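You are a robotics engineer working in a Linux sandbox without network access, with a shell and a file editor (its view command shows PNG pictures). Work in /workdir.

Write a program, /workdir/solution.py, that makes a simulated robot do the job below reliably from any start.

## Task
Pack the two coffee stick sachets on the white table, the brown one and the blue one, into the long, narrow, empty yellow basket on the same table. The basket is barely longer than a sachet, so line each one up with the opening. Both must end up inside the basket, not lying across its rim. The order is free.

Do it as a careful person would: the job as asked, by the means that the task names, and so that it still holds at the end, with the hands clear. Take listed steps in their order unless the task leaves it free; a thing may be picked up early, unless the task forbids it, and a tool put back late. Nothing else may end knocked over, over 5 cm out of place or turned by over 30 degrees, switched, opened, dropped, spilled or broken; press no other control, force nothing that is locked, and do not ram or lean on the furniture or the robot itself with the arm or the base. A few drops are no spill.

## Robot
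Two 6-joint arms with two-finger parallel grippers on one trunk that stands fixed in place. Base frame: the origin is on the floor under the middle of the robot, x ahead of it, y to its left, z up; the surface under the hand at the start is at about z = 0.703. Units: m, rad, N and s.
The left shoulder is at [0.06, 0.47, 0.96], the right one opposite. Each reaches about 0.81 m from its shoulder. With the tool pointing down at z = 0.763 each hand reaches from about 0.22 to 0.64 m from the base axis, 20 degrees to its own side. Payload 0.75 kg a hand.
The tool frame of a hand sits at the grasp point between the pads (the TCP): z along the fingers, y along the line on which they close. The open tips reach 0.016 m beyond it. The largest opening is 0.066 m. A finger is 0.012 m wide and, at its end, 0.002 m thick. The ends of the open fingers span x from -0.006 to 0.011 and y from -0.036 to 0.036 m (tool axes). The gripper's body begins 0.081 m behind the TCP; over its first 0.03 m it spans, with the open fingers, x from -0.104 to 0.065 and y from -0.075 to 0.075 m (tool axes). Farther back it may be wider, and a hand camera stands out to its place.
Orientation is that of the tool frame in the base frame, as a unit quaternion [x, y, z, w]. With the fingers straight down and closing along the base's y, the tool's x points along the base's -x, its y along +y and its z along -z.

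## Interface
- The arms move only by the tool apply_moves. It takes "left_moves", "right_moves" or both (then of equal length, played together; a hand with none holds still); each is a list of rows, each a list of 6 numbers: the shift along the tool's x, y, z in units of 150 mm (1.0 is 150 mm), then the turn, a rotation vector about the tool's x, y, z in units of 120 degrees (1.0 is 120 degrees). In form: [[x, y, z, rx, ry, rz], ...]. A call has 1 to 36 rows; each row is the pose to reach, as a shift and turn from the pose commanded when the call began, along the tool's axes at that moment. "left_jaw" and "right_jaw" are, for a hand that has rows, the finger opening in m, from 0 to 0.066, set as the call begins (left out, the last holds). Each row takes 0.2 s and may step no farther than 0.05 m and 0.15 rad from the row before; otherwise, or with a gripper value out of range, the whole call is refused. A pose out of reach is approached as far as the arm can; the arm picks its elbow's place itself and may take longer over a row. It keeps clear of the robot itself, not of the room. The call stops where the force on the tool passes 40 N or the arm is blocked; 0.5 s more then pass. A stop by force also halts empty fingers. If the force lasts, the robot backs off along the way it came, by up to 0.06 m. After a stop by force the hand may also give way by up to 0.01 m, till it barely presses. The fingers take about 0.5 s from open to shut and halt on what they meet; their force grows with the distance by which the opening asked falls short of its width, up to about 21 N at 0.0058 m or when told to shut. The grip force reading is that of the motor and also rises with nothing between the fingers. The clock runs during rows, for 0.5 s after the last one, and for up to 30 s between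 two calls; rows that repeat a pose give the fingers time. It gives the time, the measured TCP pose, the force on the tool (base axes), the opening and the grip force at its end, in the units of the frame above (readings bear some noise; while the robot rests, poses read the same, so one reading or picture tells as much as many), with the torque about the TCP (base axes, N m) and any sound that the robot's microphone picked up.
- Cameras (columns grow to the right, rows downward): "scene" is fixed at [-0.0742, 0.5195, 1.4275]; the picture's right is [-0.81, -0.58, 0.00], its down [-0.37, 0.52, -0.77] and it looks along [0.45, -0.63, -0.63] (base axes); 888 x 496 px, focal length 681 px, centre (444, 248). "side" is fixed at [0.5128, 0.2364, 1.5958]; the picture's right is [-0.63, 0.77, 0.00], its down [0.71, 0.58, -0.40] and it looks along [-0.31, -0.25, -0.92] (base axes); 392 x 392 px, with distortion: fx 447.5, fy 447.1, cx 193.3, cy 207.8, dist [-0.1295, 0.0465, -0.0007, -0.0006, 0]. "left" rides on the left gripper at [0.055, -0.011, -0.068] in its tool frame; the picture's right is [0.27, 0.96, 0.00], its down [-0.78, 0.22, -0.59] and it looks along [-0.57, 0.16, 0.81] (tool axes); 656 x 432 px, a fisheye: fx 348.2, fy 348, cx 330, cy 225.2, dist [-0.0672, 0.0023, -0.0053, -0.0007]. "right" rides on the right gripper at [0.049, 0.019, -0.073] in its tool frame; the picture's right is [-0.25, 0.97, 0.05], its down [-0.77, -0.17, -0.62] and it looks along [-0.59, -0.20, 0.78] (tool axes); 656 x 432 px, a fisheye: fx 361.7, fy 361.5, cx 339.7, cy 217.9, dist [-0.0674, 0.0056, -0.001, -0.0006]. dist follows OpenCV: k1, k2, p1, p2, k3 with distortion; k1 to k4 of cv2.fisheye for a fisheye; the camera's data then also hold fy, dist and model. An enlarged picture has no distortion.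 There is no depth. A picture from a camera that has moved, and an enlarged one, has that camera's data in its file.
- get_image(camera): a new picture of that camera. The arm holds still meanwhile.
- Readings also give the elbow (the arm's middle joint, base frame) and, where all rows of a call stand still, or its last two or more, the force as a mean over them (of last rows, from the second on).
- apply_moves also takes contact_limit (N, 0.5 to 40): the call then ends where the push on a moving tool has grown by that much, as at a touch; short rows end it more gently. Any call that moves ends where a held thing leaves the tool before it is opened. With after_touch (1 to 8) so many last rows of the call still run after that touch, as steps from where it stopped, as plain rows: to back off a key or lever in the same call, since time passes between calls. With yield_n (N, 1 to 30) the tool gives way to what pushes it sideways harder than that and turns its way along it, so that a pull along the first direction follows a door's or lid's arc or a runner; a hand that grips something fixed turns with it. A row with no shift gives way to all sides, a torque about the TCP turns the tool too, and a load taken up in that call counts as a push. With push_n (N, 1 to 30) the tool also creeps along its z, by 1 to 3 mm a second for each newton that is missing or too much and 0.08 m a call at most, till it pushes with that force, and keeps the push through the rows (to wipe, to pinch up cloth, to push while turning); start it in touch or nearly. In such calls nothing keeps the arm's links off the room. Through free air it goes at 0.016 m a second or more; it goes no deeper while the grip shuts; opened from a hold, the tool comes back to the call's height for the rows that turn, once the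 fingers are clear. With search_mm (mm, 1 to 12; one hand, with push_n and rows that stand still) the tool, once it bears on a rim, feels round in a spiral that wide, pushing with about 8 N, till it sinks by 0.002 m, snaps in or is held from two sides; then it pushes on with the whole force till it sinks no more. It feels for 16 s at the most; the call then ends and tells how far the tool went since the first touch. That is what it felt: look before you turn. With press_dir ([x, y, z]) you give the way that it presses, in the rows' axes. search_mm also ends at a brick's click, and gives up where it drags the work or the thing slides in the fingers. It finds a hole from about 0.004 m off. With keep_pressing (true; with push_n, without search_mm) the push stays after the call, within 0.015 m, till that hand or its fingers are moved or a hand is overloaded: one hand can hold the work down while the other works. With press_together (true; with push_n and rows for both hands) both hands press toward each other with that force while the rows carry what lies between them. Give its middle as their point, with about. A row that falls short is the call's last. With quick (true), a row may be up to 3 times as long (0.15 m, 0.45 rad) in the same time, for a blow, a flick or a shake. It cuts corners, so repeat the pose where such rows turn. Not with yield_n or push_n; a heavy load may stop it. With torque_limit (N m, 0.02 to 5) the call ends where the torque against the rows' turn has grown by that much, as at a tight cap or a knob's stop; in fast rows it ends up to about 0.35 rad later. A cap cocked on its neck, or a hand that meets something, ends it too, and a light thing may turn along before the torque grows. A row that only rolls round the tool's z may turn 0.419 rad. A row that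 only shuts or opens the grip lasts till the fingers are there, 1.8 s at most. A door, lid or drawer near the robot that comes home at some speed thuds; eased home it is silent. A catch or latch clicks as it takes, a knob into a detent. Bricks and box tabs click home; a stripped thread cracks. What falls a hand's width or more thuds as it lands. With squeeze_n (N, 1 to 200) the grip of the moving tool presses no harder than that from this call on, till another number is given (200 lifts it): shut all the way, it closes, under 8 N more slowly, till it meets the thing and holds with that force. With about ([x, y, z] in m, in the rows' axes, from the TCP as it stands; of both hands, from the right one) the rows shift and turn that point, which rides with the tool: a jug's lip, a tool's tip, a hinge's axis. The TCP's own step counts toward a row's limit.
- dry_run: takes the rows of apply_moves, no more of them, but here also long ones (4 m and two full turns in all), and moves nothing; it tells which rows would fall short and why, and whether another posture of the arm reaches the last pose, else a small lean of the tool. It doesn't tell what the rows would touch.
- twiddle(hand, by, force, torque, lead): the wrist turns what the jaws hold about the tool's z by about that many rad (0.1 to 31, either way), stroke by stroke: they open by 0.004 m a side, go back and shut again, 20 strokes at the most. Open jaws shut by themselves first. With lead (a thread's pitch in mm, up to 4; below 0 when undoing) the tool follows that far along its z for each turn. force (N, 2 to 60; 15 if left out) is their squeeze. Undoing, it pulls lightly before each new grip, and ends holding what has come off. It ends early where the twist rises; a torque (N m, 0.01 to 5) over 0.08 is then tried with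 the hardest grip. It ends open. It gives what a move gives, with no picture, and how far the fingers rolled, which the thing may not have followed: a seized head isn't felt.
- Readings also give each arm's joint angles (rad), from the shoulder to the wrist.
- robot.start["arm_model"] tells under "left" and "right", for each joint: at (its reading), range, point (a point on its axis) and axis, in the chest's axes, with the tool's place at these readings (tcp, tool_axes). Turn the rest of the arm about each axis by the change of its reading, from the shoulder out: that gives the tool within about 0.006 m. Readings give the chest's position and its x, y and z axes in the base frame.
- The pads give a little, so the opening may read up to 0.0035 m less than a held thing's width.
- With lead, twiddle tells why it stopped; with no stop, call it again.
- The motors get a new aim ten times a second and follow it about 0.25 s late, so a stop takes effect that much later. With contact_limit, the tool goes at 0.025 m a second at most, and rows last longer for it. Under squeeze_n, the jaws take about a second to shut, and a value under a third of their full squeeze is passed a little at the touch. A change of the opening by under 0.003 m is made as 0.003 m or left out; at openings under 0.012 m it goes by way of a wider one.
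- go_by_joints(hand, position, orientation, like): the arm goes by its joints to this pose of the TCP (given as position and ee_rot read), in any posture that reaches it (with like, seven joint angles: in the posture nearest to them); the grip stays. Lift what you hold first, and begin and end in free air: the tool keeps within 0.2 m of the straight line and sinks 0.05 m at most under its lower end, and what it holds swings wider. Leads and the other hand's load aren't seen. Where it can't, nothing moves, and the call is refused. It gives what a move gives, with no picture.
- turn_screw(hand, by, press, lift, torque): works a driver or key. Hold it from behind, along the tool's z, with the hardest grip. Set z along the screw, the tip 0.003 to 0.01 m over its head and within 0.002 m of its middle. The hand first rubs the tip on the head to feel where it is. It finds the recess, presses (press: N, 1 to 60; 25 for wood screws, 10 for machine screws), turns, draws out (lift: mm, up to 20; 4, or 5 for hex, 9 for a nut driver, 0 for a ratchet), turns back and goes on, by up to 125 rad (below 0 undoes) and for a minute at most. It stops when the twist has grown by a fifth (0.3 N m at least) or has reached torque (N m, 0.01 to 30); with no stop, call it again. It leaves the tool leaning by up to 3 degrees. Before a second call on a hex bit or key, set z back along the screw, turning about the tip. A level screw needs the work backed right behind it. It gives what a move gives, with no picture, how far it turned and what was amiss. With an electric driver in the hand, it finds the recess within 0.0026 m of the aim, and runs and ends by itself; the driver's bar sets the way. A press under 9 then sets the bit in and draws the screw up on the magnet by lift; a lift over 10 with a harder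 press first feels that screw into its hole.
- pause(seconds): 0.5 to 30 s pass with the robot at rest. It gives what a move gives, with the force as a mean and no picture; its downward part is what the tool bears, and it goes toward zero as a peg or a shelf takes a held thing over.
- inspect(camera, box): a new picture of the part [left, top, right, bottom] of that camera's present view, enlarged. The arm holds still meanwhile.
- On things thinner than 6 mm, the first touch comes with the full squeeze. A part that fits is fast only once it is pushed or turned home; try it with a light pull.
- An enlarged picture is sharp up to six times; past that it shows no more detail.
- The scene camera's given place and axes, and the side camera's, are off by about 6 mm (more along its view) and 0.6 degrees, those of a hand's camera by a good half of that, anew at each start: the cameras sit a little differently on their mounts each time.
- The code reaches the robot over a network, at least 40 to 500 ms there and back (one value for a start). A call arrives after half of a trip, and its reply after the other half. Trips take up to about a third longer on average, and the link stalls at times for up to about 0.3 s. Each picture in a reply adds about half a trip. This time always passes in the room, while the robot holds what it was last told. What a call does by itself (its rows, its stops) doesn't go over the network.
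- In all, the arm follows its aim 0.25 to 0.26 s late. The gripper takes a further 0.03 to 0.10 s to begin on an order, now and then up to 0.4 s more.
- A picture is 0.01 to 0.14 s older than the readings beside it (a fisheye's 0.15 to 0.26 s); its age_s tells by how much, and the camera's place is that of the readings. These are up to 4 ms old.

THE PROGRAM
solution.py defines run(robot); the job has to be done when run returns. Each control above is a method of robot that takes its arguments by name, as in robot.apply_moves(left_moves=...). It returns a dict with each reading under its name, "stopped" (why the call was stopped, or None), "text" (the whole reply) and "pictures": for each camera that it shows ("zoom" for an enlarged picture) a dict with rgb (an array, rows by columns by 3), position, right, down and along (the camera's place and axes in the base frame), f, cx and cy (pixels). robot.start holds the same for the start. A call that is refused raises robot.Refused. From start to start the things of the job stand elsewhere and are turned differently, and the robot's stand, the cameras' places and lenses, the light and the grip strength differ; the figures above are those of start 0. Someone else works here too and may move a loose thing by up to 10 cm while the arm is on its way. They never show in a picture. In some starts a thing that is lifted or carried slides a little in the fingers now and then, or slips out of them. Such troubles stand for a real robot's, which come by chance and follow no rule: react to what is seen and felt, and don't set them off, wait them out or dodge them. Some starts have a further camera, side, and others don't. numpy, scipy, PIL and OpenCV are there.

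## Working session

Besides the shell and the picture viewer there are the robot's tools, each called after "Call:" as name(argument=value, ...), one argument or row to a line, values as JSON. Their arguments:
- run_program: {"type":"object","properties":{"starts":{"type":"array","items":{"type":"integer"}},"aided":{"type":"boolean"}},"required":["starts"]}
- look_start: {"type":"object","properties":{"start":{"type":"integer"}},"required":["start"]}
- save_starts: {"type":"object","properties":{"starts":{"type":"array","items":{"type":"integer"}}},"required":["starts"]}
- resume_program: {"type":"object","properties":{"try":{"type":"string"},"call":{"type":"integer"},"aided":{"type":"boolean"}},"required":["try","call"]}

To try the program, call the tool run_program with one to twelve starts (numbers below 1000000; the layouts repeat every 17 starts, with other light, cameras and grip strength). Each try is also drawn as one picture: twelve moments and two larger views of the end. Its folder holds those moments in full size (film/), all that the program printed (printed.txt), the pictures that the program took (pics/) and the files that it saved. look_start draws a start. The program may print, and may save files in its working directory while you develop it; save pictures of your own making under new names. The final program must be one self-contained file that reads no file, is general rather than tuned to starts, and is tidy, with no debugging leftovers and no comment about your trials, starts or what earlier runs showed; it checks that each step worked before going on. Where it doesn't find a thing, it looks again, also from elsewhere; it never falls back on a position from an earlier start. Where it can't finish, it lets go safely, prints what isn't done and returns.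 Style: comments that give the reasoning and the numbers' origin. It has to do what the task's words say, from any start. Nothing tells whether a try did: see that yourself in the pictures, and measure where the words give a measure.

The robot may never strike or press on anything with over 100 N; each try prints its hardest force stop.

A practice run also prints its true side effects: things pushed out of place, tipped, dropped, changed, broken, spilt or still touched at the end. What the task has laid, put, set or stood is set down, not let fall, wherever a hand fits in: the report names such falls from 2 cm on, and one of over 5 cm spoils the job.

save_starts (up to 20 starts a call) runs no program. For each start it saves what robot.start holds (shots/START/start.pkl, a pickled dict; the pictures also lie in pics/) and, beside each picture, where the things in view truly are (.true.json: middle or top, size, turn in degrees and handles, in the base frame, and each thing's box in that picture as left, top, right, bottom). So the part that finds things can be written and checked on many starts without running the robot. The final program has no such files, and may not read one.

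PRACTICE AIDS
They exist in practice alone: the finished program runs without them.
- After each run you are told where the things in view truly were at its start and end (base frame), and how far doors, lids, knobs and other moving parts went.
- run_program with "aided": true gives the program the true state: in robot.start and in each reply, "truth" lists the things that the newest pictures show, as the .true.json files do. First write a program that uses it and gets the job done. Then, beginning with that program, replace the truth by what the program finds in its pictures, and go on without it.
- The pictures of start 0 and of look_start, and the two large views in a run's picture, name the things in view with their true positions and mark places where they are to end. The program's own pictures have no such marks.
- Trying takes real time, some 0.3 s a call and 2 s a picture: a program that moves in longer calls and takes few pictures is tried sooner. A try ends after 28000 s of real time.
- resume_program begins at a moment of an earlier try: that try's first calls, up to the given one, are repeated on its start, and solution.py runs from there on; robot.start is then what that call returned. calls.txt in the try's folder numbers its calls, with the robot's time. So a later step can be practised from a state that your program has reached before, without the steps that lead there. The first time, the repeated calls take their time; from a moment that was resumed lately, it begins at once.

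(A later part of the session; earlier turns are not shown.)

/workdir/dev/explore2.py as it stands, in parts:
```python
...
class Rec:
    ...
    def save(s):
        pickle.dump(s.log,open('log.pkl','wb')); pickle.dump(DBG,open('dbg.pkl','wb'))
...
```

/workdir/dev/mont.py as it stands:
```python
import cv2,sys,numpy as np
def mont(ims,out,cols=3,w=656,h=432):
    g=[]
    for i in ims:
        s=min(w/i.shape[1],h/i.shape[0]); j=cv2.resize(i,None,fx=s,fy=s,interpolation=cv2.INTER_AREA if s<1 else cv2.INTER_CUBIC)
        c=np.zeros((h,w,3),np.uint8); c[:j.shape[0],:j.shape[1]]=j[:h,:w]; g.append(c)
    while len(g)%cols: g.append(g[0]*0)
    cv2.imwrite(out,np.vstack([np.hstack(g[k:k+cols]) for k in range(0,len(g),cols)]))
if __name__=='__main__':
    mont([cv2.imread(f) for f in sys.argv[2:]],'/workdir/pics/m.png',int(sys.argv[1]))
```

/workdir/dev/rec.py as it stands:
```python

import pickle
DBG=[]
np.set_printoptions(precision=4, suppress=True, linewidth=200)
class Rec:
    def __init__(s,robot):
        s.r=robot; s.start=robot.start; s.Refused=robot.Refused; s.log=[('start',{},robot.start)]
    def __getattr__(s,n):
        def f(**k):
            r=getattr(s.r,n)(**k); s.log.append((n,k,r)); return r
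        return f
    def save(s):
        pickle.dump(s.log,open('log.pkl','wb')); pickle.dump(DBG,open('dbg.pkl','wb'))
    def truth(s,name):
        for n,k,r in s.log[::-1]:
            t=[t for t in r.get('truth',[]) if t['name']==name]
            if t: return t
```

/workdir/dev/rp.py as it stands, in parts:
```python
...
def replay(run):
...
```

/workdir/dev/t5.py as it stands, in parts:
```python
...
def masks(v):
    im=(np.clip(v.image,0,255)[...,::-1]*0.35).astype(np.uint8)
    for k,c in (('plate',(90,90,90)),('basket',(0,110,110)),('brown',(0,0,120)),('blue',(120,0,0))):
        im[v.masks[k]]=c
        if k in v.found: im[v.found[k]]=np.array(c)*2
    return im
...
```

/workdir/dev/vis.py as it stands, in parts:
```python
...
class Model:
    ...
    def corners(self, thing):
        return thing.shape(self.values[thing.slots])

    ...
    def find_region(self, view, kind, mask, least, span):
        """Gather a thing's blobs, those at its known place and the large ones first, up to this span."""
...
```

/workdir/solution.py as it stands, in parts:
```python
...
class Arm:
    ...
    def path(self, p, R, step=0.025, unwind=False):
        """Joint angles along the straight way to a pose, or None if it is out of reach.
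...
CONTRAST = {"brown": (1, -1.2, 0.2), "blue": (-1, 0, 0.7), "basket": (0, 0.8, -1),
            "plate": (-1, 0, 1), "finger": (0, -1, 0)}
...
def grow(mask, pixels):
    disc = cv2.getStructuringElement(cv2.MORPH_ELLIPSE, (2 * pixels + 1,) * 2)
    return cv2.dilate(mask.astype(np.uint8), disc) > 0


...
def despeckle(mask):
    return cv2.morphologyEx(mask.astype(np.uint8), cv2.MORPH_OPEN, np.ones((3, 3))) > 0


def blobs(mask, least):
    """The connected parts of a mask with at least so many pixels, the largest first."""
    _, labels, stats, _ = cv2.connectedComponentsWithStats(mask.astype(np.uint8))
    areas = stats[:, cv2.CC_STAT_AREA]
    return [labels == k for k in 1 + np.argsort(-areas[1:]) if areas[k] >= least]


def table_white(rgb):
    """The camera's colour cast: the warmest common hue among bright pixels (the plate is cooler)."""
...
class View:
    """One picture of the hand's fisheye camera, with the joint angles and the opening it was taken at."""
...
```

```bash
cd /workdir && P=runs/031_start51049/pics; python dev/mont.py 4 $P/050_left.png $P/059_left.png $P/069_left.png $P/075_left.png $P/082_left.png $P/090_left.png $P/094_left.png $P/100_left.png $P/107_left.png $P/114_left.png $P/120_left.png $P/127_left.png $P/134_left.png $P/140_left.png $P/147_left.png $P/155_left.png && python -c "
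from PIL import Image; im=Image.open('pics/m.png'); im.resize((1836,1210)).save('pics/m_51049.png')"; sed -n 338,416p solution.py; sed -n 644,660p solution.py; sed -n 693,760p solution.py; sed -n 935,946p solution.py; sed -n 1255,1322p solution.py; sed -n 1360,1417p solution.py
```

```text
class View:
    """One picture of the hand's fisheye camera, with the joint angles and the opening it was taken at."""

    def __init__(self, picture, q, opening, white):
        self.q, self.opening = q, opening
        self.centre = np.array([picture["cx"], picture["cy"]])
        self.focal = np.array([picture["f"], picture.get("fy", picture["f"])])
        self.angles = np.linspace(0, 1.5, 600)  # the lens as a table: angle off the axis against radius
        self.radii = self.angles * np.polyval(np.r_[1, picture["dist"]][::-1], self.angles ** 2)
        self.image = cv2.GaussianBlur((picture["rgb"] / white).astype(np.float32), (0, 0), 0.8)
        red, green, blue = cv2.split(self.image)
        total = red + green + blue
        self.light = total / np.percentile(total, 95)  # 1 is the lit table
        # Hue as the excess of red and of blue over green; the added 60 calms the grain in the dark.
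        r, b = (red - green) / (total + 60), (blue - green) / (total + 60)
        # Glare pales the blue sachet almost to the plate's tint, which differs from camera to camera.
        cool = blue - red
        tint = np.percentile(np.r_[10, cool[(cool > 10) & (b - r < 0.15) & (self.light > 0.3)]], 80)
        # The wide limits take in glare and shade; a true region also has some vivid pixels.
        self.masks = {"brown": (r > 0.035) & (b > -1.3 * r) & (b < 0.1 * r),
                      "blue": (b - r > 0.15) & (r < -0.06) | (cool > max(tint, 18) + 16),
                      "basket": (b < -0.12) & (r > -0.07 * b) & (r < -0.6 * b),
                      "plate": (cool > max(8, tint / 2)) & (self.light > 0.3)}
        self.vivid = {"brown": r > 0.06, "blue": b - r > 0.11, "basket": b < -0.2, "plate": self.masks["plate"]}
        self.dark = (np.hypot(r, b) < 0.06) & (self.light < 0.4)
        self.pale = (np.hypot(r, b) < 0.13) & (self.light > 0.2)  # the table and the plate, also in shade
        self.tabletop = filled(sum(blobs(self.pale & (self.light > 0.3), 2000), np.zeros_like(self.pale)))
        rows, columns = np.indices(red.shape)
        # Edges mean nothing at the frame, or outside the lens's circle about 1 rad off the axis.
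        self.blind = np.hypot(columns - self.centre[0], rows - self.centre[1]) > 0.96 * self.focal[0]
        self.blind[:4] = self.blind[-4:] = self.blind[:, :4] = self.blind[:, -4:] = True
        self.hidden = self.blind.copy()  # the model adds what the fingers hide
        self.found = {}  # each thing's region
        self.sightings = []  # thing, rays to its edge points, their outward directions
        self.fitted = set()  # the things whose outline matches their edges
        self.slots, self.terms = None, []  # this view's unknowns and equations in the model

    def rays(self, pixels):
        flat = (pixels - self.centre) / self.focal
        radius = np.linalg.norm(flat, axis=1) + 1e-12
        angle = np.interp(radius, self.radii, self.angles)
        return np.column_stack([flat * (np.sin(angle) / radius)[:, None], np.cos(angle)])

    def pixels(self, points):
        aside = np.linalg.norm(points[:, :2], axis=1) + 1e-12
        radius = np.interp(np.arctan2(aside, points[:, 2]), self.angles, self.radii)
        return points[:, :2] * (radius / aside)[:, None] * self.focal + self.centre

    def cover(self, points):
        """The pixels that a convex body covers; the lens bends its edges, so each is drawn in pieces."""
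        first, second, _ = outline(points)
        border = self.pixels(np.vstack([np.linspace(a, b, 8) for a, b in zip(points[first], points[second])]))
        blank = np.zeros(self.light.shape, np.uint8)
        return cv2.fillPoly(blank, [np.round(border * 16).astype(np.int32)], 1, shift=4) > 0

    def edges(self, mask, kind, hidden):
        """Rays to a region's outer edge, to a fraction of a pixel, and their outward directions."""
        contours = cv2.findContours(mask.astype(np.uint8), cv2.RETR_EXTERNAL, cv2.CHAIN_APPROX_NONE)[0]
        spots = np.vstack(contours)[:, 0]
        rays = self.rays(spots)
        # All the things are convex: what lies over 4 px inside the hull is print, glare or a cover.
        spots = spots[(rays @ outline(rays)[2].T).max(1) * self.focal[0] > -4]
        spots = spots[~hidden[spots[:, 1], spots[:, 0]]][::3]
        soft = cv2.GaussianBlur(mask.astype(np.float32), (0, 0), 2.0)
        inward = [cv2.Sobel(soft, -1, *axis)[spots[:, 1], spots[:, 0]] for axis in ((1, 0), (0, 1))]
        out = unit(1e-9 - np.stack(inward, 1))
        # The true edge is where the thing's colour falls off fastest, whatever the mask's limits.
        steps = np.arange(-3.5, 3.6, 0.5)
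        lines = spots[:, None] + steps[:, None] * out[:, None]
        colour = self.image @ np.float32(CONTRAST[kind])
        fall = -np.diff(ndimage.map_coordinates(colour, lines.T[::-1], order=1, mode="nearest").T)
        sharp = fall.max(1) > (1.2 if kind == "plate" else 2.0)  # grey levels a step; shadows are softer
        fall, spots, out = fall[sharp], spots[sharp], out[sharp]
        weight = np.maximum(fall - fall.max(1, keepdims=True) / 2, 0)
        spots = spots + out * (weight @ (steps[1:] - 0.25) / weight.sum(1))[:, None]
        rays = self.rays(spots)
        return rays, unit(self.rays(spots + out) - rays)


        self.things["basket"] = Thing("basket", np.r_[pose, slots[3:]], basket_shape)

    def rides_on(self, view, rays, out):
        """Whether the held sachet is down in the basket and shows only within its outline, give or take 1 mm (4 px).

        It is dim there and its bevels mirror the walls, so it looks narrower and a new fit would be worse.
        """
        thing = self.things[self.held]
        p, R = self.hand(view.q)
        corners = p + self.corners(thing) @ R.T
        off_middle = np.linalg.norm((corners.mean(0) - self.pose("basket")[0])[:2])
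        strays = (self.misses(view, thing, rays, out)[0] > 4).sum() if len(rays) >= 20 else 0
        return corners[:, 2].min() < self.rim and off_middle < BASKET[1] * self.length / 2 and strays <= 8

    # -- finding things in a view

    @staticmethod
            view.found[kind], spots = view.found.get(kind, False) | part, np.vstack([spots, own])

    def find_regions(self, view, sachets):
        hand = np.any([self.cover(view, self.finger(side, view.opening, 0.08)) for side in (-1, 1)], 0)
        view.hidden |= grow(hand, 7)
        if self.held:
            seat = self.cover(view, self.things[self.held])
            view.found[self.held] = np.zeros_like(seat)  # it hides what is behind it even when too dim to show
            self.find_region(view, self.held, view.masks[self.held] & grow(seat, 60) & ~hand, 25, (0.04, 0.15))
            hand |= seat
        # The spans are the things' sizes with room for their sides as seen at a slant.
        self.find_region(view, "basket", despeckle(view.masks["basket"] & ~hand), 600, (0.2, 0.24))
        self.find_region(view, "plate", despeckle(view.masks["plate"] & ~hand), 1500, (0.21, 0.22))
        for kind in set(sachets) - {self.held}:
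            self.find_region(view, kind, view.masks[kind] & ~hand, 25, (0.04, 0.15))

    def add(self, view, sachets=SACHETS, fingers=False):
        """Find the things in a new view, note which have moved, and fit everything again."""
        # Each view has a wobble of its own: the hand's error changes a little with posture and load.
        wobble = self.unknowns(np.zeros(6), [0.001] * 3 + [0.008] * 3)
        view.slots = np.r_[self.mount, self.offsets, wobble]
        self.views.append(view)
        if fingers:
            self.sight_fingers(view)
            self.solve()
        self.find_regions(view, sachets)
        # Front to back: the held sachet, or the one that shows more, hides the edges of what follows.
        area = {kind: view.found[kind].sum() for kind in SACHETS if kind in view.found}
        order = sorted(area, key=lambda kind: (kind != self.held, -area[kind]))
        hidden, before = view.hidden, dict(self.things)
        for kind in order + [kind for kind in ("basket", "plate") if kind in view.found]:
            mask = view.found[kind] & ~hidden if kind == "plate" else view.found[kind]
            # Slivers, as of a sachet under the other one, give no pose.
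            least = 0.35 * area[order[0]] if kind in area and not self.held else 0
            rays, out = view.edges(mask, kind, grow(hidden, 1)) if mask.sum() > max(least, 400) else ([], [])
            if kind == self.held and self.rides_on(view, rays, out):
                view.fitted.add(kind)
            elif len(rays) >= 20:
                if kind == self.held:
                    self.take(kind, self.values[self.things[kind].slots])
                elif kind not in self.things or self.has_moved(view, self.things[kind], rays, out):
                    self.things[kind] = self.new_thing(view, kind, hidden, rays, out)
                view.sightings.append((self.things[kind], rays, out))
            hidden = hidden | grow(view.found[kind] | (kind == self.held and self.cover(view, self.things[kind])), 4)
        self.solve()
        for thing, rays, out in view.sightings:
            if self.matches(view, thing, rays, out, thing is not before.get(thing.kind)):
                view.fitted.add(thing.kind)
        # What doesn't match is forgotten, so that a false blob can't displace a known thing.
        self.things = before | {kind: thing for kind, thing in self.things.items() if kind in view.fitted}
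        view.sightings = [sighting for sighting in view.sightings if sighting[0].kind in view.fitted]

    def matches(self, view, thing, rays, out, new):
        """Whether the edge points lie on the fitted outline; a thing at a new place must also fill half of it."""
        miss = self.misses(view, thing, rays, out)[0]
        if not len(miss) or np.median(np.abs(miss)) > (5 if thing.in_hand else 2) or np.mean(miss > 5) > 0.1:
            return False
        if thing.in_hand or not new:
            return True
        cover = self.cover(view, thing) & ~view.hidden
        return (filled(view.found[thing.kind]) & cover).sum() > cover.sum() / 2

    def glance(self, view):
        """Only find the regions in a view that is taken close to the last one."""
        view.slots = self.views[-1].slots
        self.find_regions(view, SACHETS)
        return view

        return View(picture, self.arm.q, self.arm.opening, self.white)

    def look(self, *needed, sachets=None, fingers=False):
        """Take a picture and fit it; the needed things must be in it."""
        view = self.take_picture()
        self.model.add(view, sachets or self.loose, fingers)
        for kind in needed:
            if kind not in view.fitted:
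                raise Setback(f"no clear sight of the {name_of(kind)}")
        return view

    def look_at(self, point, distance, yaw=0.0, pitch=0.2, roll=0.0, **options):
        self.model.let_go()

    def hold(self):
        """The held sachet's corners in the tool frame, and the hand's rake against it."""
        thing = self.model.things[self.model.held]
        return self.model.corners(thing), np.arcsin(self.model.pose(self.model.held)[1][2, 0])

    def look_while_inserting(self):
        """Look, and make sure that neither the basket nor the sachet in the fingers has shifted much."""
        base, sachet = self.model.pose("basket")[0], self.hold()[0]
        self.model.loosen_basket()
        self.look("basket", self.model.held)
        if np.linalg.norm(self.model.pose("basket")[0] - base) > 0.012:
            raise Setback("the basket has moved")
        if np.linalg.norm(self.hold()[0] - sachet, axis=1).max() > 0.015:
            raise Setback(f"the {self.model.held} sachet has shifted in the fingers")

    def place(self):
        """Dip the near end in first, line it up 3.5 mm from the near wall, and then lower the far end past the rim.

        A sloping sachet is shorter, so the one end that could catch has room to spare, and the camera sees it.
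        """
        for step in range(5):
            over, entered, *lowering = self.plan_insertion()
            p, R, _ = self.basket_pose(self.hold(), *over)
            settled = step and np.linalg.norm(self.model.hand(self.arm.q)[0] - p) < 0.012
            self.travel(p, R)
            if settled:
                break
            self.look("basket", self.model.held)
        else:
            raise Setback("the basket does not stay in place")
        for _ in range(4):
            self.creep(*self.basket_pose(self.hold(), *entered)[:2], tolerance=0.002)
            self.look_while_inserting()
            miss = (self.model.hand(self.arm.q)[0] - self.basket_pose(self.hold(), *entered)[0]) @ self.basket_axes()
            if abs(miss[0]) < 0.002 and abs(miss[1]) < 0.003:
                break
        for stage in lowering:
            self.go(*self.basket_pose(self.hold(), *stage)[:2], step=0.005, may_touch=True)
        # Had an end caught on the rim, the sachet would have swung in the fingers or held the hand up.
        self.model.loosen_basket()
        self.look(self.model.held)
        p, R = self.model.hand(self.arm.q)
        corners = (p + self.hold()[0] @ R.T - self.model.pose("basket")[0]) @ self.basket_axes()
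        higher_end = max(corners[corners[:, 0] * end > 0, 2].min(initial=1.0) for end in (-1, 1)) + self.model.table
        if np.any(np.abs(corners[:, :2]) > self.room + 0.004) or higher_end > self.model.rim - 0.004:
            raise Setback(f"the {self.model.held} sachet did not go all the way in")
        self.packed.add(self.model.held)
        self.release(self.sachet_size[1] + LET_GO)
        self.model.loosen_basket()
        self.rise()

    def put_down(self):
        """Lay the held sachet on the plate, or where it came from, pointing away from the robot."""
        spot = self.taken_from[:2]
        if "plate" in self.look_at(self.taken_from, 0.1).fitted:
            spot = self.model.values[self.model.things["plate"].slots][:2]
        R = hand_axes(0, np.clip(self.hold()[1], -0.2, 0.5))
        # Across the plate's well a sachet's underside is at most 12 mm over the table; the other may lie there.
        height = self.model.table + 0.012 + (len(self.loose) - 0.5) * self.sachet_size[2]
        p = np.r_[spot, height] - R @ self.model.pose(self.model.held)[0]
        self.travel(p + 0.02 * UP, R)
        self.go(p, R, step=0.005, may_touch=True)
        self.release(self.sachet_size[1] + 0.01)
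        self.put_downs += 1
        self.rise()

        self.arm.move(self.LOOKOUTS[1], hand_axes(0))

    def pack(self):
        """Pack the sachets, from whatever state the last attempt has left, till a look into the basket finds both."""
        if self.model.views:
            self.rise()
        if self.still_holds():
            base = self.model.pose("basket")[0]
            # Aimed 3 cm to the left of the basket, the camera sees it past the held sachet.
            if "basket" not in self.look_at(np.r_[base[:2] + [0, 0.03], self.model.rim], 0.1, pitch=0.3).fitted:
                self.survey(["basket"])
            self.place()
        for _ in range(4):  # one round for each sachet, one for the last check and one to spare
            self.check_basket()
            if not self.loose:
                return
            kind = self.uppermost(self.study(self.survey(self.loose)))
            hold = self.plan_hold()
            if not self.basket_drawn and (hold is None or self.put_downs > 1):
                self.draw_basket_nearer()  # the last resort
            elif hold is None:
                raise Setback("the basket is out of the arm's reach")
            else:
                self.pick(kind, hold)
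                self.place()
        raise Setback("the sachets do not stay in the basket")

    def finish(self):
        """Leave nothing in the fingers and the hand clear."""
        if self.still_holds():
            self.put_down()
        if self.model.views:
            self.travel(self.LOOKOUTS[1], hand_axes(0))

    def persist(self, step, attempts):
        """Repeat a step till it runs through, and tell whether it did."""
        for _ in range(attempts):
            try:
                step()
                return True
            except (Setback, self.robot.Refused, np.linalg.LinAlgError) as setback:
                print(f"Setback: {setback}.")
                self.setbacks += 1
        return False


def run(robot):
    job = Job(robot)
    job.persist(job.park_right_hand, 1)
    done = job.persist(job.turn_camera_forward, 3) and job.persist(job.pack, 15)
    if not job.persist(job.finish, 3):
        print("The left hand could not get clear.")
    if done:
        print("Both sachets lie in the basket.")
    elif job.loose:
        print("Not in the basket: the " + " and the ".join(job.loose) + " sachet.")
    else:
        print("Both sachets were put into the basket, but the last check could not be made.")
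```

View /workdir/pics/m_51049.png

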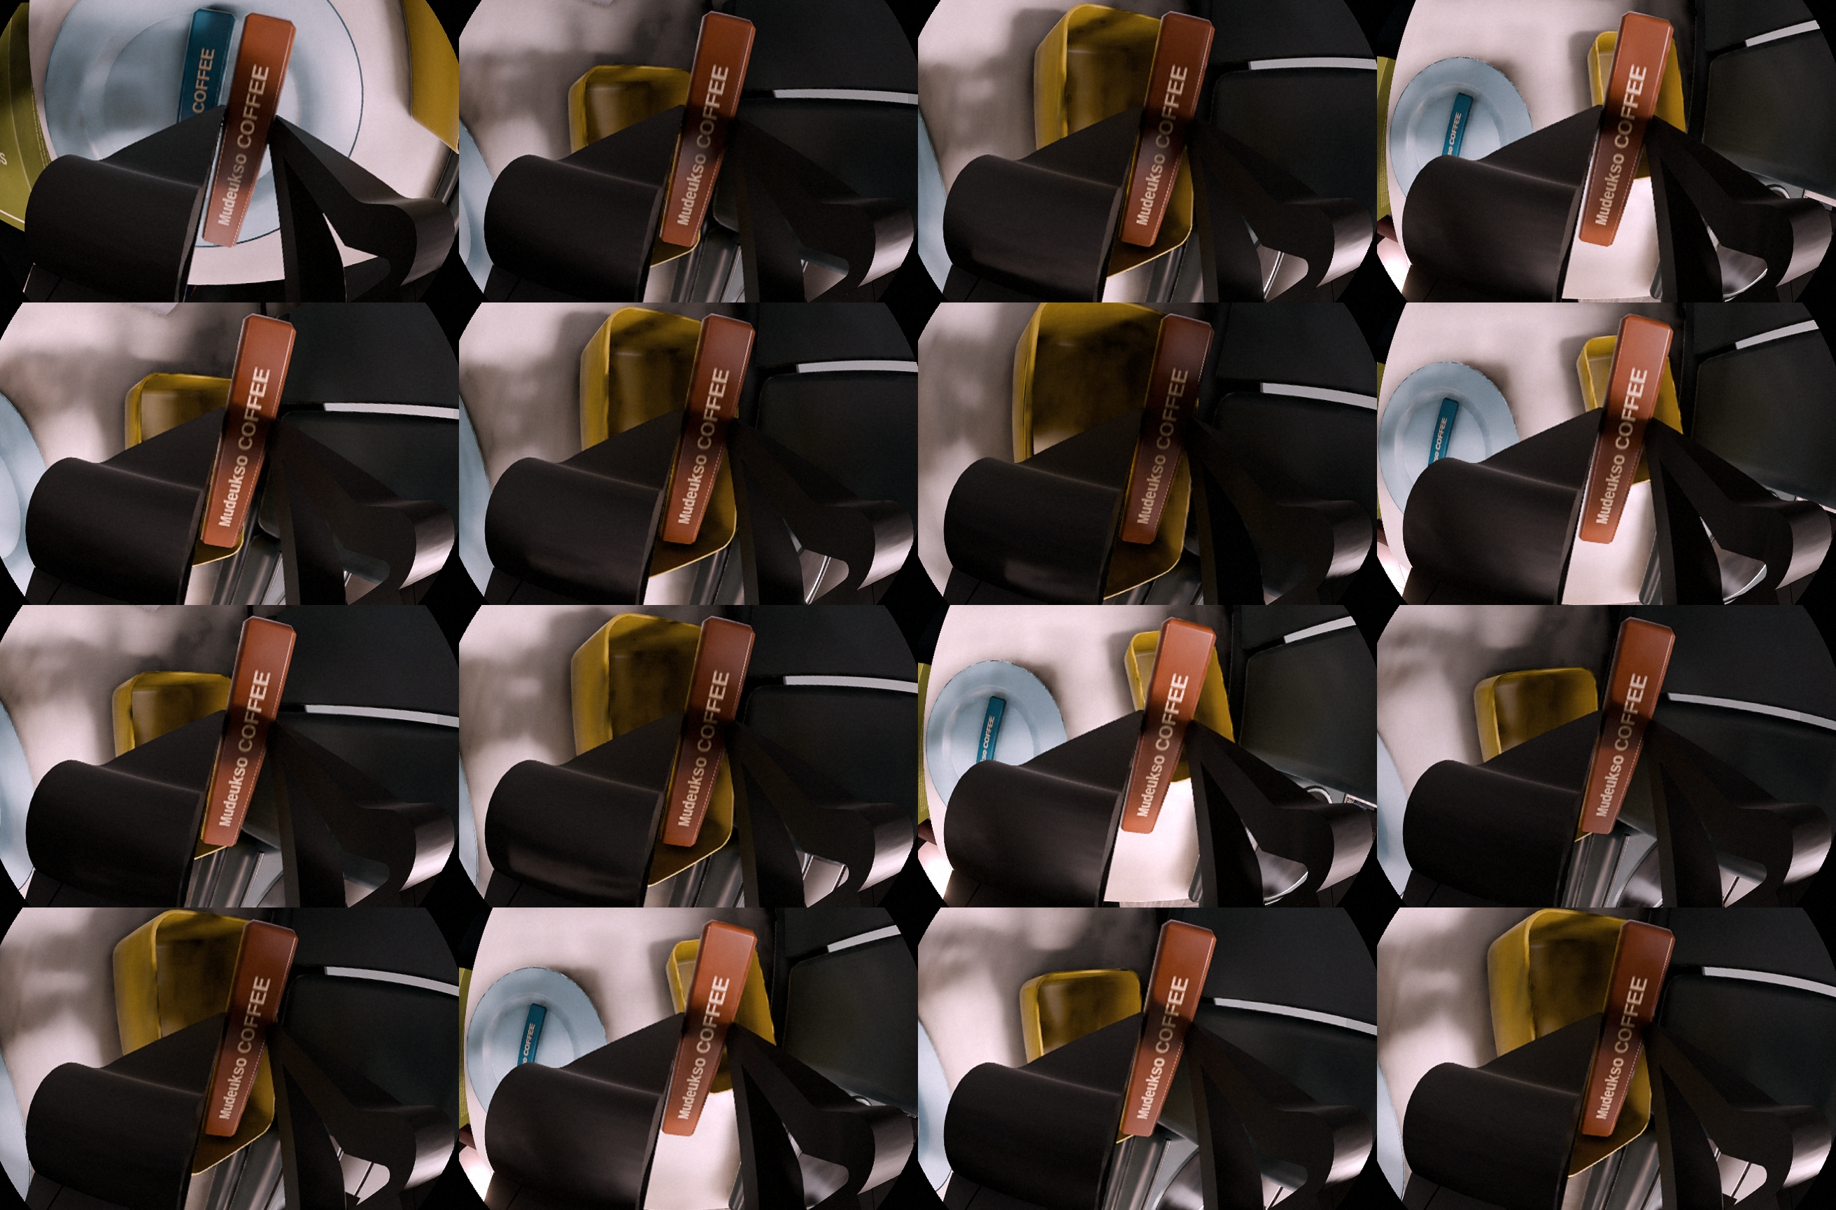

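```bash
cd /workdir && sed -n 325,336p solution.py; sed -n 673,693p solution.py; sed -n 931,935p solution.py; grep -n "white" solution.py; cat > dev/mk51.py <<'EOF'
import sys, json, numpy as np, cv2
sys.path.insert(0,'/workdir')
import solution as S
from PIL import Image
P='/workdir/runs/031_start51049/pics/'
def pic(n):
    d=json.load(open(P+f'{n:03d}_left.json')); d['rgb']=np.array(Image.open(P+f'{n:03d}_left.png').convert('RGB')); return d
for n in (0,10,14,16,20,22,27,50,69,75,90,94): print(n, S.table_white(pic(n)['rgb']))
w=S.table_white(pic(10)['rgb'])
out=[]
for n in (69,94,114,134,155,161):
    v=S.View(pic(n),None,0.02,w)
    im=np.clip(v.image*1.6,0,255).astype(np.uint8)
    im[v.masks['brown']]=im[v.masks['brown']]//2+np.uint8([0,0,127])
    im[v.masks['basket']]=im[v.masks['basket']]//2+np.uint8([0,100,0])
    out.append(im[:,150:500])
Image.fromarray(np.vstack([np.hstack(out[:3]),np.hstack(out[3:])])).save('/workdir/pics/masks_51049.png')
EOF
python dev/mk51.py
```

```text
def table_white(rgb):
    """The camera's colour cast: the warmest common hue among bright pixels (the plate is cooler)."""
    pixels = cv2.blur(rgb, (3, 3))[::3, ::3].reshape(-1, 3) + 1.0
    pixels = pixels[pixels.max(1) < 253]
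    pixels = pixels[pixels.min(1) > 0.6 * np.percentile(pixels.min(1), 97)]
    cool = np.log(pixels[:, 2] / pixels[:, 0])
    counts, bins = np.histogram(cool, 70, (-0.35, 0.35))
    counts = ndimage.gaussian_filter1d(counts.astype(float), 1.0)
    peak = np.flatnonzero((counts == ndimage.maximum_filter1d(counts, 7)) & (counts >= 0.4 * counts.max()))[0]
    white = np.median(pixels[np.argsort(np.abs(cool - bins[peak:peak + 2].mean()))[:500]], axis=0)
    return white / white.mean()

    def find_region(self, view, kind, mask, least, span):
        """Gather a thing's blobs, those at its known place and the large ones first, up to this span."""
        known = self.cover(view, self.things[kind]) if kind in self.things else np.zeros_like(mask)
        ground = view.pale | np.any([view.masks[other] for other in view.masks if other != kind], 0)
        spots = np.zeros((0, 2), np.float32)
        for part in sorted(blobs(mask & ~view.blind, least), key=lambda part: -(part & known).sum()):
            own = self.on_level(view, part)
            if known[part].mean() < 0.3:
                # There are things of like colours on the shelf, on the floor and beside the table. So
                # away from its known place a blob must be in reach, on the table, and not in the dark.
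                x, y = np.median(own, axis=0)
                if not (0.2 < x < 0.66 and -0.2 < y < 0.42) or view.tabletop[part].mean() < 0.5:
                    continue
                around = grow(filled(part), 6) & ~filled(part) & (view.blind | ~view.hidden)
                if (around & ground).sum() <= 0.45 * around.sum() or view.vivid[kind][part].mean() < 0.1:
                    continue
                # The first blob may look half as large again, as it does when it lies high and near.
                size = np.sort(cv2.minAreaRect(np.vstack([spots, own]))[1])
                if np.any(size > np.multiply(span, 1 if len(spots) else 1.6)):
                    continue
            view.found[kind], spots = view.found.get(kind, False) | part, np.vstack([spots, own])
    def take_picture(self):
        picture = self.robot.get_image(camera="left")["pictures"]["left"]
        if self.white is None:
            self.white = table_white(picture["rgb"])
        return View(picture, self.arm.q, self.arm.opening, self.white)
325:def table_white(rgb):
334:    white = np.median(pixels[np.argsort(np.abs(cool - bins[peak:peak + 2].mean()))[:500]], axis=0)
335:    return white / white.mean()
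341:    def __init__(self, picture, q, opening, white):
347:        self.image = cv2.GaussianBlur((picture["rgb"] / white).astype(np.float32), (0, 0), 0.8)
841:        self.white = None  # the camera's colour cast
933:        if self.white is None:
934:            self.white = table_white(picture["rgb"])
935:        return View(picture, self.arm.q, self.arm.opening, self.white)
0 [1.05106383 0.95744681 0.99148936]
10 [1.04954268 0.95579268 0.99466463]
14 [1.05520505 0.95583596 0.98895899]
16 [1.05546751 0.95562599 0.9889065 ]
20 [1.05494505 0.95604396 0.98901099]
22 [1.05365854 0.95609756 0.9902439 ]
27 [1.05351171 0.95819398 0.98829431]
50 [1.05583756 0.95431472 0.98984772]
69 [1.056  0.9552 0.9888]
75 [1.05940594 0.95544554 0.98514851]
90 [1.05263158 0.9569378  0.99043062]
94 [1.12158055 0.95744681 0.92097264]
```

View /workdir/pics/masks_51049.png

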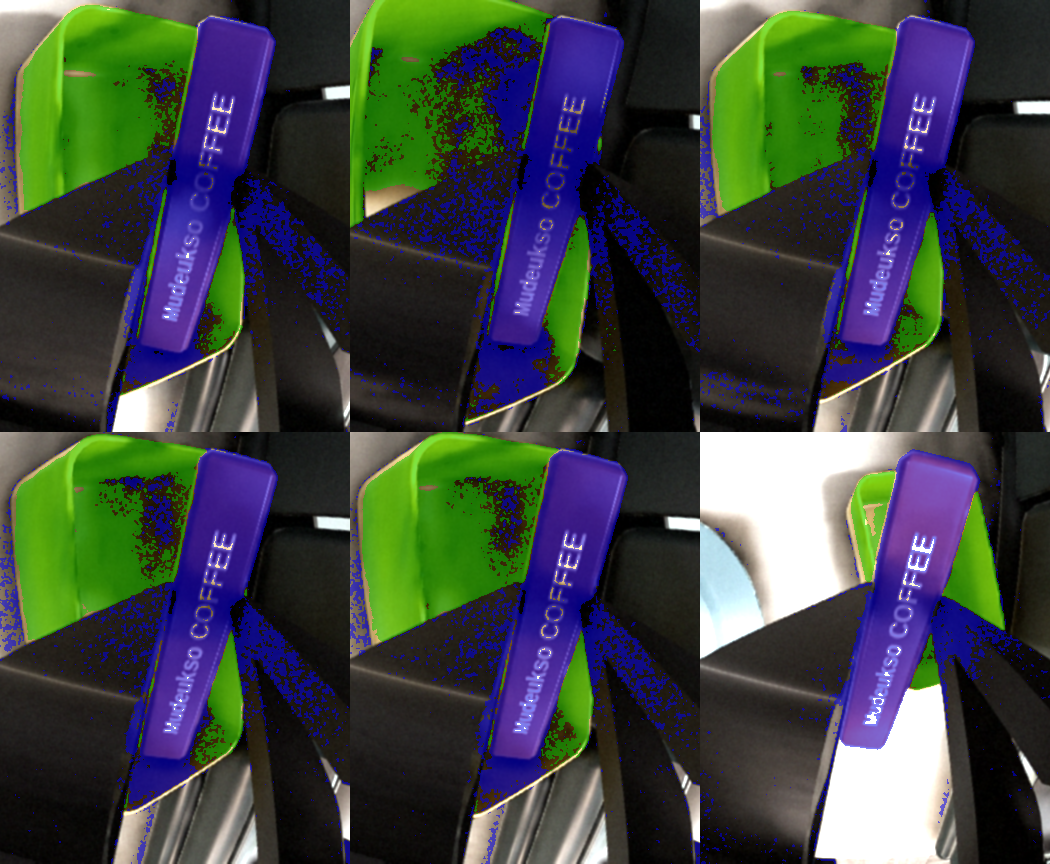

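```bash
cd /workdir && cat > dev/hue.py <<'EOF'
import sys, json, glob, numpy as np, cv2
sys.path.insert(0,'/workdir')
import solution as S
from PIL import Image
from multiprocessing import Pool
def pic(f):
    d=json.load(open(f[:-4]+'.json')); d['rgb']=np.array(Image.open(f).convert('RGB')); return d
def rb(v):
    R,G,B=cv2.split(v.image); t=R+G+B
    return (R-G)/(t+60),(B-G)/(t+60),t
def one(d):
    fs=sorted(glob.glob(d+'/pics/*_left.png'))[1:]
    w=S.table_white(pic(fs[0])['rgb'])
    res=[]
    for f in fs:
        v=S.View(pic(f),None,0.02,w); r,b,t=rb(v)
        core=(r>0.08)&(b>-0.8*r)&(b<0.1*r)
        if core.sum()<9000 or v.masks['basket'].sum()<12000: continue
        bl=S.blobs(core,1500)
        if not bl: continue
        pts=np.argwhere(np.any(bl,0))[:,::-1].astype(np.int32)
        hull=cv2.fillConvexPoly(np.zeros(r.shape,np.uint8),cv2.convexHull(pts),1)>0
        inner=cv2.erode(hull.astype(np.uint8),np.ones((7,7)))>0
        m=v.masks['brown']
        q=-b/np.maximum(r,1e-3)
        pts=np.argwhere(S.despeckle(v.masks['basket'])&S.grow(hull,120))[:,::-1].astype(np.int32)
        if len(pts)<100: continue
        bh=cv2.fillConvexPoly(np.zeros(r.shape,np.uint8),cv2.convexHull(pts),1)>0
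        out=S.despeckle(m)&~S.grow(hull,8)&S.grow(hull,60)&bh
        res.append((np.percentile(q[inner&m],50),np.percentile(q[inner&m],97),out.sum(),np.percentile(q[out],5) if out.sum()>50 else np.nan,np.percentile(q[out],50) if out.sum()>50 else np.nan, np.median(q[v.masks['basket']&bh]), np.percentile(r[out],95) if out.sum()>50 else np.nan, np.percentile(r[inner&m],10)))
    a=np.array(res)
    if not len(a): return d+' none'
    import warnings; warnings.simplefilter('ignore')
    return f"{d[-12:]:>12} n{len(a):2d} sach med {a[:,0].max():.2f} p97 {a[:,1].max():.2f} r10 {a[:,7].min():.2f}| bleed {int(a[:,2].max()):5d} p5 {np.nanmin(a[:,3]):.2f} med {np.nanmin(a[:,4]):.2f} r95 {np.nanmax(a[:,6]):.2f}| bask {a[:,5].min():.1f}"
with Pool(8) as p:
    for l in p.map(one,sorted(glob.glob('/workdir/runs/02[89]_*')+glob.glob('/workdir/runs/03[01]_*'))): print(l)
EOF
python dev/hue.py
```

```text
028_start400 n 3 sach med 0.66 p97 1.15 r10 0.07| bleed 10036 p5 0.44 med 0.65 r95 0.19| bask 2.7
028_start401 n 3 sach med 0.67 p97 1.11 r10 0.07| bleed 11183 p5 0.31 med 0.64 r95 0.16| bask 2.6
028_start402 n 4 sach med 0.78 p97 1.17 r10 0.08| bleed  6650 p5 0.59 med 0.82 r95 0.23| bask 2.9
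028_start403 n 2 sach med 0.67 p97 1.18 r10 0.09| bleed  4472 p5 0.63 med 0.92 r95 0.22| bask 2.4
/workdir/runs/028_start404 none
/workdir/runs/028_start405 none
028_start406 n 4 sach med 0.62 p97 1.18 r10 0.08| bleed  1063 p5 0.81 med 1.14 r95 0.16| bask 2.8
028_start407 n 3 sach med 0.69 p97 1.19 r10 0.09| bleed  4652 p5 0.48 med 0.77 r95 0.25| bask 3.4
/workdir/runs/028_start408 none
029_start409 n 5 sach med 0.79 p97 1.15 r10 0.06| bleed  8052 p5 0.63 med 0.93 r95 0.25| bask 2.2
029_start410 n 4 sach med 0.76 p97 1.11 r10 0.08| bleed  7861 p5 0.61 med 0.90 r95 0.19| bask 4.0
029_start411 n 3 sach med 0.72 p97 1.16 r10 0.09| bleed 13173 p5 0.43 med 0.72 r95 0.18| bask 2.2
029_start412 n 4 sach med 0.62 p97 1.09 r10 0.07| bleed  8115 p5 0.43 med 0.74 r95 0.21| bask 2.4
029_start413 n 2 sach med 0.60 p97 1.15 r10 0.07| bleed  2758 p5 0.53 med 0.86 r95 0.18| bask 3.3
/workdir/runs/029_start414 none
029_start415 n 1 sach med 0.79 p97 1.07 r10 0.11| bleed     0 p5 nan med nan r95 nan| bask 7.6
029_start416 n 2 sach med 0.47 p97 1.12 r10 0.08| bleed  7629 p5 0.54 med 0.90 r95 0.15| bask 2.1
_start104339 n 3 sach med 0.60 p97 1.21 r10 0.06| bleed  7449 p5 0.37 med 0.60 r95 0.21| bask 2.5
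_start215441 n 3 sach med 0.68 p97 1.17 r10 0.06| bleed  4018 p5 0.35 med 0.77 r95 0.15| bask 3.3
_start326553 n 3 sach med 0.77 p97 1.16 r10 0.06| bleed   979 p5 0.71 med 0.93 r95 0.18| bask 3.1
_start437665 n 2 sach med 0.66 p97 1.06 r10 0.06| bleed     0 p5 nan med nan r95 nan| bask 3.5
_start548777 n 1 sach med 0.71 p97 1.05 r10 0.05| bleed  1914 p5 0.32 med 0.54 r95 0.07| bask 4.6
_start659889 n 5 sach med 0.60 p97 1.18 r10 0.06| bleed  9013 p5 0.05 med 0.42 r95 0.12| bask 2.2
0_start71003 n 2 sach med 0.73 p97 1.22 r10 0.07| bleed  7757 p5 0.42 med 0.91 r95 0.20| bask 2.7
_start760991 n 3 sach med 0.64 p97 1.12 r10 0.08| bleed  3179 p5 0.27 med 0.63 r95 0.18| bask 2.6
0_start82115 n 2 sach med 0.66 p97 1.15 r10 0.09| bleed  9899 p5 0.48 med 0.98 r95 0.09| bask 2.2
_start871013 n 3 sach med 0.61 p97 1.14 r10 0.09| bleed  4689 p5 0.51 med 0.78 r95 0.09| bask 3.2
0_start93227 n 2 sach med 0.50 p97 1.14 r10 0.08| bleed  2164 p5 0.45 med 0.94 r95 0.14| bask 2.8
_start982125 n 3 sach med 0.77 p97 1.15 r10 0.10| bleed 10716 p5 0.33 med 0.73 r95 0.23| bask 2.7
1_start51004 n 1 sach med 0.50 p97 1.06 r10 0.08| bleed  4824 p5 0.56 med 0.89 r95 0.15| bask 2.9
1_start51006 n 3 sach med 0.66 p97 1.13 r10 0.07| bleed  3593 p5 0.56 med 0.95 r95 0.13| bask 2.5
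1_start51009 n 1 sach med 0.74 p97 1.09 r10 0.09| bleed  6763 p5 0.59 med 0.99 r95 0.18| bask 2.5
/workdir/runs/031_start51011 none
1_start51012 n 3 sach med 0.63 p97 1.20 r10 0.06| bleed  5800 p5 0.28 med 0.56 r95 0.22| bask 2.8
/workdir/runs/031_start51013 none
1_start51014 n 2 sach med 0.63 p97 1.14 r10 0.06| bleed  2537 p5 0.50 med 0.95 r95 0.09| bask 3.7
1_start51015 n 2 sach med 0.74 p97 1.19 r10 0.06| bleed  7649 p5 0.49 med 0.87 r95 0.21| bask 2.6
1_start51016 n 3 sach med 0.75 p97 1.15 r10 0.09| bleed  5250 p5 0.29 med 0.74 r95 0.22| bask 3.3
1_start51032 n 2 sach med 0.66 p97 1.20 r10 0.07| bleed  6696 p5 0.48 med 0.98 r95 0.13| bask 2.3
1_start51049 n14 sach med 0.52 p97 1.15 r10 0.06| bleed  4227 p5 0.13 med 0.55 r95 0.10| bask 2.0
1_start51066 n 2 sach med 0.68 p97 1.13 r10 0.05| bleed  1558 p5 0.47 med 0.94 r95 0.19| bask 3.4
```

```bash
cd /workdir && grep -n -B1 "^CONTRAST" solution.py; ls dev | tr '\n' ' '; cat >> dev/mk51.py <<'EOF'
for n in (69,94,155):
    v=S.View(pic(n),None,0.02,w)
    for name,(x,y) in dict(bleed=(300,365),bleed2=(310,100),near=(315,335),nearmid=(345,270),mid=(340,190),far=(385,50)).items():
        p=v.image[y-3:y+4,x-3:x+4].reshape(-1,3).mean(0); t=p.sum()+60
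        print(n,name,p.round(0),'r %.2f b %.2f c %.1f light %.2f'%((p[0]-p[1])/t,(p[2]-p[1])/t,p@np.array(S.CONTRAST['brown']),v.light[y,x]))
EOF
python dev/mk51.py | tail -18
```

```text
233-# Weights of red, green and blue under which each thing stands out from what is behind it.
234:CONTRAST = {"brown": (1, -1.2, 0.2), "blue": (-1, 0, 0.7), "basket": (0, 0.8, -1),
arm.py base.py d.sh data.py dbg.py ed.py explore2.py feas.py hue.py job.py kin.py layouts.py mk.sh mk51.py mont.py mv.py mv2.py off.py old reach.py rec.py rp.py scen.py showdbg.py sum.py t1.py t10.py t11.py t12.py t13.py t14.py t15.py t2.py t3.py t4.py t5.py t6.py t7.py t8.py t9.py vis.py x.py 69 bleed [33. 17.  3.] r 0.14 b -0.12 c 12.8 light 0.10
69 bleed2 [26. 16.  3.] r 0.09 b -0.13 c 7.2 light 0.09
69 near [106.  55.  27.] r 0.20 b -0.11 c 44.7 light 0.37
69 nearmid [102.  58.  39.] r 0.17 b -0.07 c 40.0 light 0.38
69 mid [31. 19. 15.] r 0.10 b -0.04 c 11.4 light 0.13
69 far [82. 40. 16.] r 0.21 b -0.12 c 36.7 light 0.28
94 bleed [23. 13.  3.] r 0.10 b -0.10 c 8.0 light 0.09
94 bleed2 [11.  6.  2.] r 0.06 b -0.05 c 4.0 light 0.04
94 near [75. 35.  8.] r 0.23 b -0.15 c 35.0 light 0.27
94 nearmid [87. 54. 41.] r 0.14 b -0.05 c 30.1 light 0.42
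94 mid [17.  6.  3.] r 0.14 b -0.03 c 11.1 light 0.06
94 far [77. 50. 40.] r 0.12 b -0.04 c 25.1 light 0.38
155 bleed [49. 31.  8.] r 0.12 b -0.16 c 13.1 light 0.14
155 bleed2 [22. 14.  2.] r 0.08 b -0.11 c 6.1 light 0.06
155 near [20. 11.  3.] r 0.10 b -0.08 c 8.0 light 0.06
155 nearmid [115.  69.  50.] r 0.16 b -0.07 c 42.6 light 0.41
155 mid [47. 28. 18.] r 0.13 b -0.06 c 17.3 light 0.14
155 far [98. 54. 34.] r 0.18 b -0.08 c 40.0 light 0.32
```

```bash
cd /workdir && cp solution.py dev/old/solution_41of41.py; wc -l dev/rp.py dev/rec.py dev/dbg.py; cat dev/rp.py | head -50; cat dev/mk.sh; ls runs | sed 's/_start.*//' | uniq -c | tr '\n' ' '; ls runs/025_* | head -12
```

```text
  35 dev/rp.py
  17 dev/rec.py
  87 dev/dbg.py
 139 total
"""replay a run's model events with the current vision code"""
from off import *
import os,tempfile
class Rp:
    class Refused(Exception): pass
    def __init__(s,L): s.L=L; s.i=0; s.start=L[0][2]
    def __getattr__(s,n):
        def f(**k):
            s.i+=1; assert s.L[s.i][0]==n,(s.i,n,s.L[s.i][0]); return s.L[s.i][2]
        return f
def events(run):
    L=pickle.load(open(run+'/log.pkl','rb')); E=pickle.load(open(run+'/dbg.pkl','rb'))
    if not E:
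        src=open(run+'/solution.py').read(); src=src[:src.index('\nimport pickle')]; M=types.ModuleType('M'); exec(src,M.__dict__); r=Rp(L); depth=[0]
        def hook(n):
            o=getattr(M.Model,n)
            def f(m,*a):
                if not depth[0]: E.append((n,r.i,(a[0].q,a[0].opening)+a[1:] if n=='add' else a))
                depth[0]+=1
                try: return o(m,*a)
                finally: depth[0]-=1
            setattr(M.Model,n,f)
        for n in('add','take','let_go'): hook(n)
        M.print=lambda *a:None
        M.run(r); pickle.dump(E,open('/tmp/ev_'+os.path.basename(run),'wb'))
    return L,E
def replay(run):
    run='/workdir/runs/'+run; c='/tmp/ev_'+os.path.basename(run)
    L,E=(pickle.load(open(run+'/log.pkl','rb')),pickle.load(open(c,'rb'))) if os.path.exists(c) else events(run)
    st=L[0][2]; arm=G.Arm(Fake(st),'left'); m=G.Model(arm,st['pictures']['left']); w=None; m.st=st
    for n,i,a in E:
        if n!='add': getattr(m,n)(*a); continue
        p=L[i][2]['pictures']['left']; w=G.table_white(p['rgb']) if w is None else w
        v=G.View(p,a[0],a[1],w); v.T=L[i][2].get('truth') or []; v.all=[t for _,_,r in L[i::-1] for t in r.get('truth',[])]; old=dict(m.things); m.add(v,*a[2:]); v.new=[k for k in old if old[k] is not m.things[k]]
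        yield m,v
cd /workdir/dev
if [ "$1" = final ]; then cat arm.py vis.py job.py > ../solution.py; else cat arm.py vis.py job.py rec.py dbg.py $1 > ../solution.py; fi
python -m py_compile ../solution.py; rm -rf ../__pycache__
      1 002       3 003       1 004      12 006       1 007       1 008       2 009       4 010       4 011       6 012       1 013       1 014       1 015       4 016       5 017       7 018      10 019       8 020       6 021       6 022       6 023       9 024       5 025       2 026       2 027       9 028       8 029      12 030      12 031 runs/025_start202:
calls.txt
dbg.pkl
dbg.txt
film
film.png
log.pkl
pics
printed.txt
solution.py
v00.jpg
v01.jpg
```

```bash
cd /workdir && head -12 dev/off.py; cat > dev/t20.py <<'EOF'
import sys, glob, os, pickle
os.environ['OMP_NUM_THREADS']=os.environ['OPENBLAS_NUM_THREADS']='1'
from rp import *
from multiprocessing import Pool
def one(run):
    out=[]
    try:
        for m,v in replay(run):
            if m.held: out.append((len(m.views),m.held,m.held in v.fitted,'basket' in v.fitted,m.corners(m.things[m.held]).copy()))
    except Exception as e: return run,repr(e)[:60]
    return run,out
runs=[os.path.basename(os.path.dirname(f)) for f in sorted(glob.glob('/workdir/runs/0[123][0-9]_*/log.pkl')) if os.path.basename(os.path.dirname(f))[:3]>='018']
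with Pool(os.cpu_count()) as p: R=dict(p.map(one,runs,1))
pickle.dump(R,open('/tmp/held_%s.pkl'%sys.argv[1],'wb'))
ok={k:v for k,v in R.items() if not isinstance(v,str)}
print(len(R),len(ok),set(v for v in R.values() if isinstance(v,str)),'views',sum(map(len,ok.values())),'unfitted',sum(not x[2] for v in ok.values() for x in v))
EOF
cd dev && nproc && time timeout 570 python t20.py old
```

```text
from data import *
import types
G=types.ModuleType('G'); exec(open('/workdir/dev/arm.py').read()+open('/workdir/dev/vis.py').read(),G.__dict__)
class Fake:
    def __init__(s,st): s.start=st
def draw(m,v,k=1):
    im=cv2.resize(np.clip(v.image,0,255).astype(np.uint8)[...,::-1],None,fx=k,fy=k,interpolation=cv2.INTER_CUBIC)
    for th,rays,out in v.sightings:
        P=m.seen_from(v,th); a,b,_=G.outline(P)
        B=np.vstack([np.linspace(x,y,8) for x,y in zip(P[a],P[b])])
        cv2.polylines(im,[np.round(((v.pixels(B)+.5)*k-.5)*16).astype(np.int32)],True,(255,0,255),1,cv2.LINE_AA,4)
        miss=m.misses(v,th,rays,out)[0]
2
52 52 set() views 425 unfitted 1
real	3m23.505s
user	6m39.383s
sys	0m1.762s
```

```bash
cd /workdir && python - <<'EOF'
import sys
sys.path.insert(0,'dev'); from ed import sub
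sub('vis.py','''            self.find_region(view, self.held, view.masks[self.held] & grow(seat, 60) & ~hand, 25, (0.04, 0.15))
''','''            mask = view.masks[self.held] & grow(seat, 60) & ~hand
            if self.held == "brown" and (mask & seat).any():
                # Yellow in deep shade has a brown hue too, but under half the sachet's strength of colour.
                colour = view.image @ np.float32(CONTRAST["brown"])
                mask &= grow(seat, 2) | (colour > np.median(colour[mask & seat]) / 2)
            self.find_region(view, self.held, mask, 25, (0.04, 0.15))
''')
EOF
cd dev && timeout 570 python t20.py new && cat > t21.py <<'EOF'
import pickle, numpy as np
A,B=(pickle.load(open('/tmp/held_%s.pkl'%k,'rb')) for k in('old','new'))
for name,R in(('old',A),('new',B)):
    j=[np.linalg.norm(a[4]-b[4],axis=1).max()*1000 for v in R.values() for a,b in zip(v,v[1:]) if b[0]==a[0]+1 and a[1]==b[1]=='brown']
    print(name,'jumps mm',len(j),np.percentile(j,[50,75,90,97,100]).round(1))
for k in A:
    for a,b in zip(A[k],B[k]):
        d=np.linalg.norm(a[4]-b[4],axis=1).max()*1000
        if d>2.5 or a[2:4]!=b[2:4]: print(k,a[:4],b[2:4],round(d,1))
EOF
python t21.py
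```

```text
52 52 set() views 425 unfitted 1
old jumps mm 149 [ 0.2  0.8  1.9  7.2 14.1]
new jumps mm 149 [ 0.2  0.8  1.8  7.2 13.9]
025_start202 (13, 'brown', True, True) (True, True) 4.4
```

```bash
cd /workdir && sh dev/mk.sh final && awk 'length>120' solution.py; diff dev/old/solution_41of41.py solution.py; P=runs/031_start51049/pics; python dev/mont.py 4 $P/212_left.png $P/218_left.png $P/225_left.png $P/227_left.png $P/234_left.png $P/241_left.png $P/244_left.png $P/250_left.png && python -c "
from PIL import Image; im=Image.open('pics/m.png'); im.resize((1574,518)).save('pics/m_51049b.png')"
```

```text
701c701,706
<             self.find_region(view, self.held, view.masks[self.held] & grow(seat, 60) & ~hand, 25, (0.04, 0.15))
---
>             mask = view.masks[self.held] & grow(seat, 60) & ~hand
>             if self.held == "brown" and (mask & seat).any():
>                 # Yellow in deep shade has a brown hue too, but under half the sachet's strength of colour.
>                 colour = view.image @ np.float32(CONTRAST["brown"])
>                 mask &= grow(seat, 2) | (colour > np.median(colour[mask & seat]) / 2)
>             self.find_region(view, self.held, mask, 25, (0.04, 0.15))
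```

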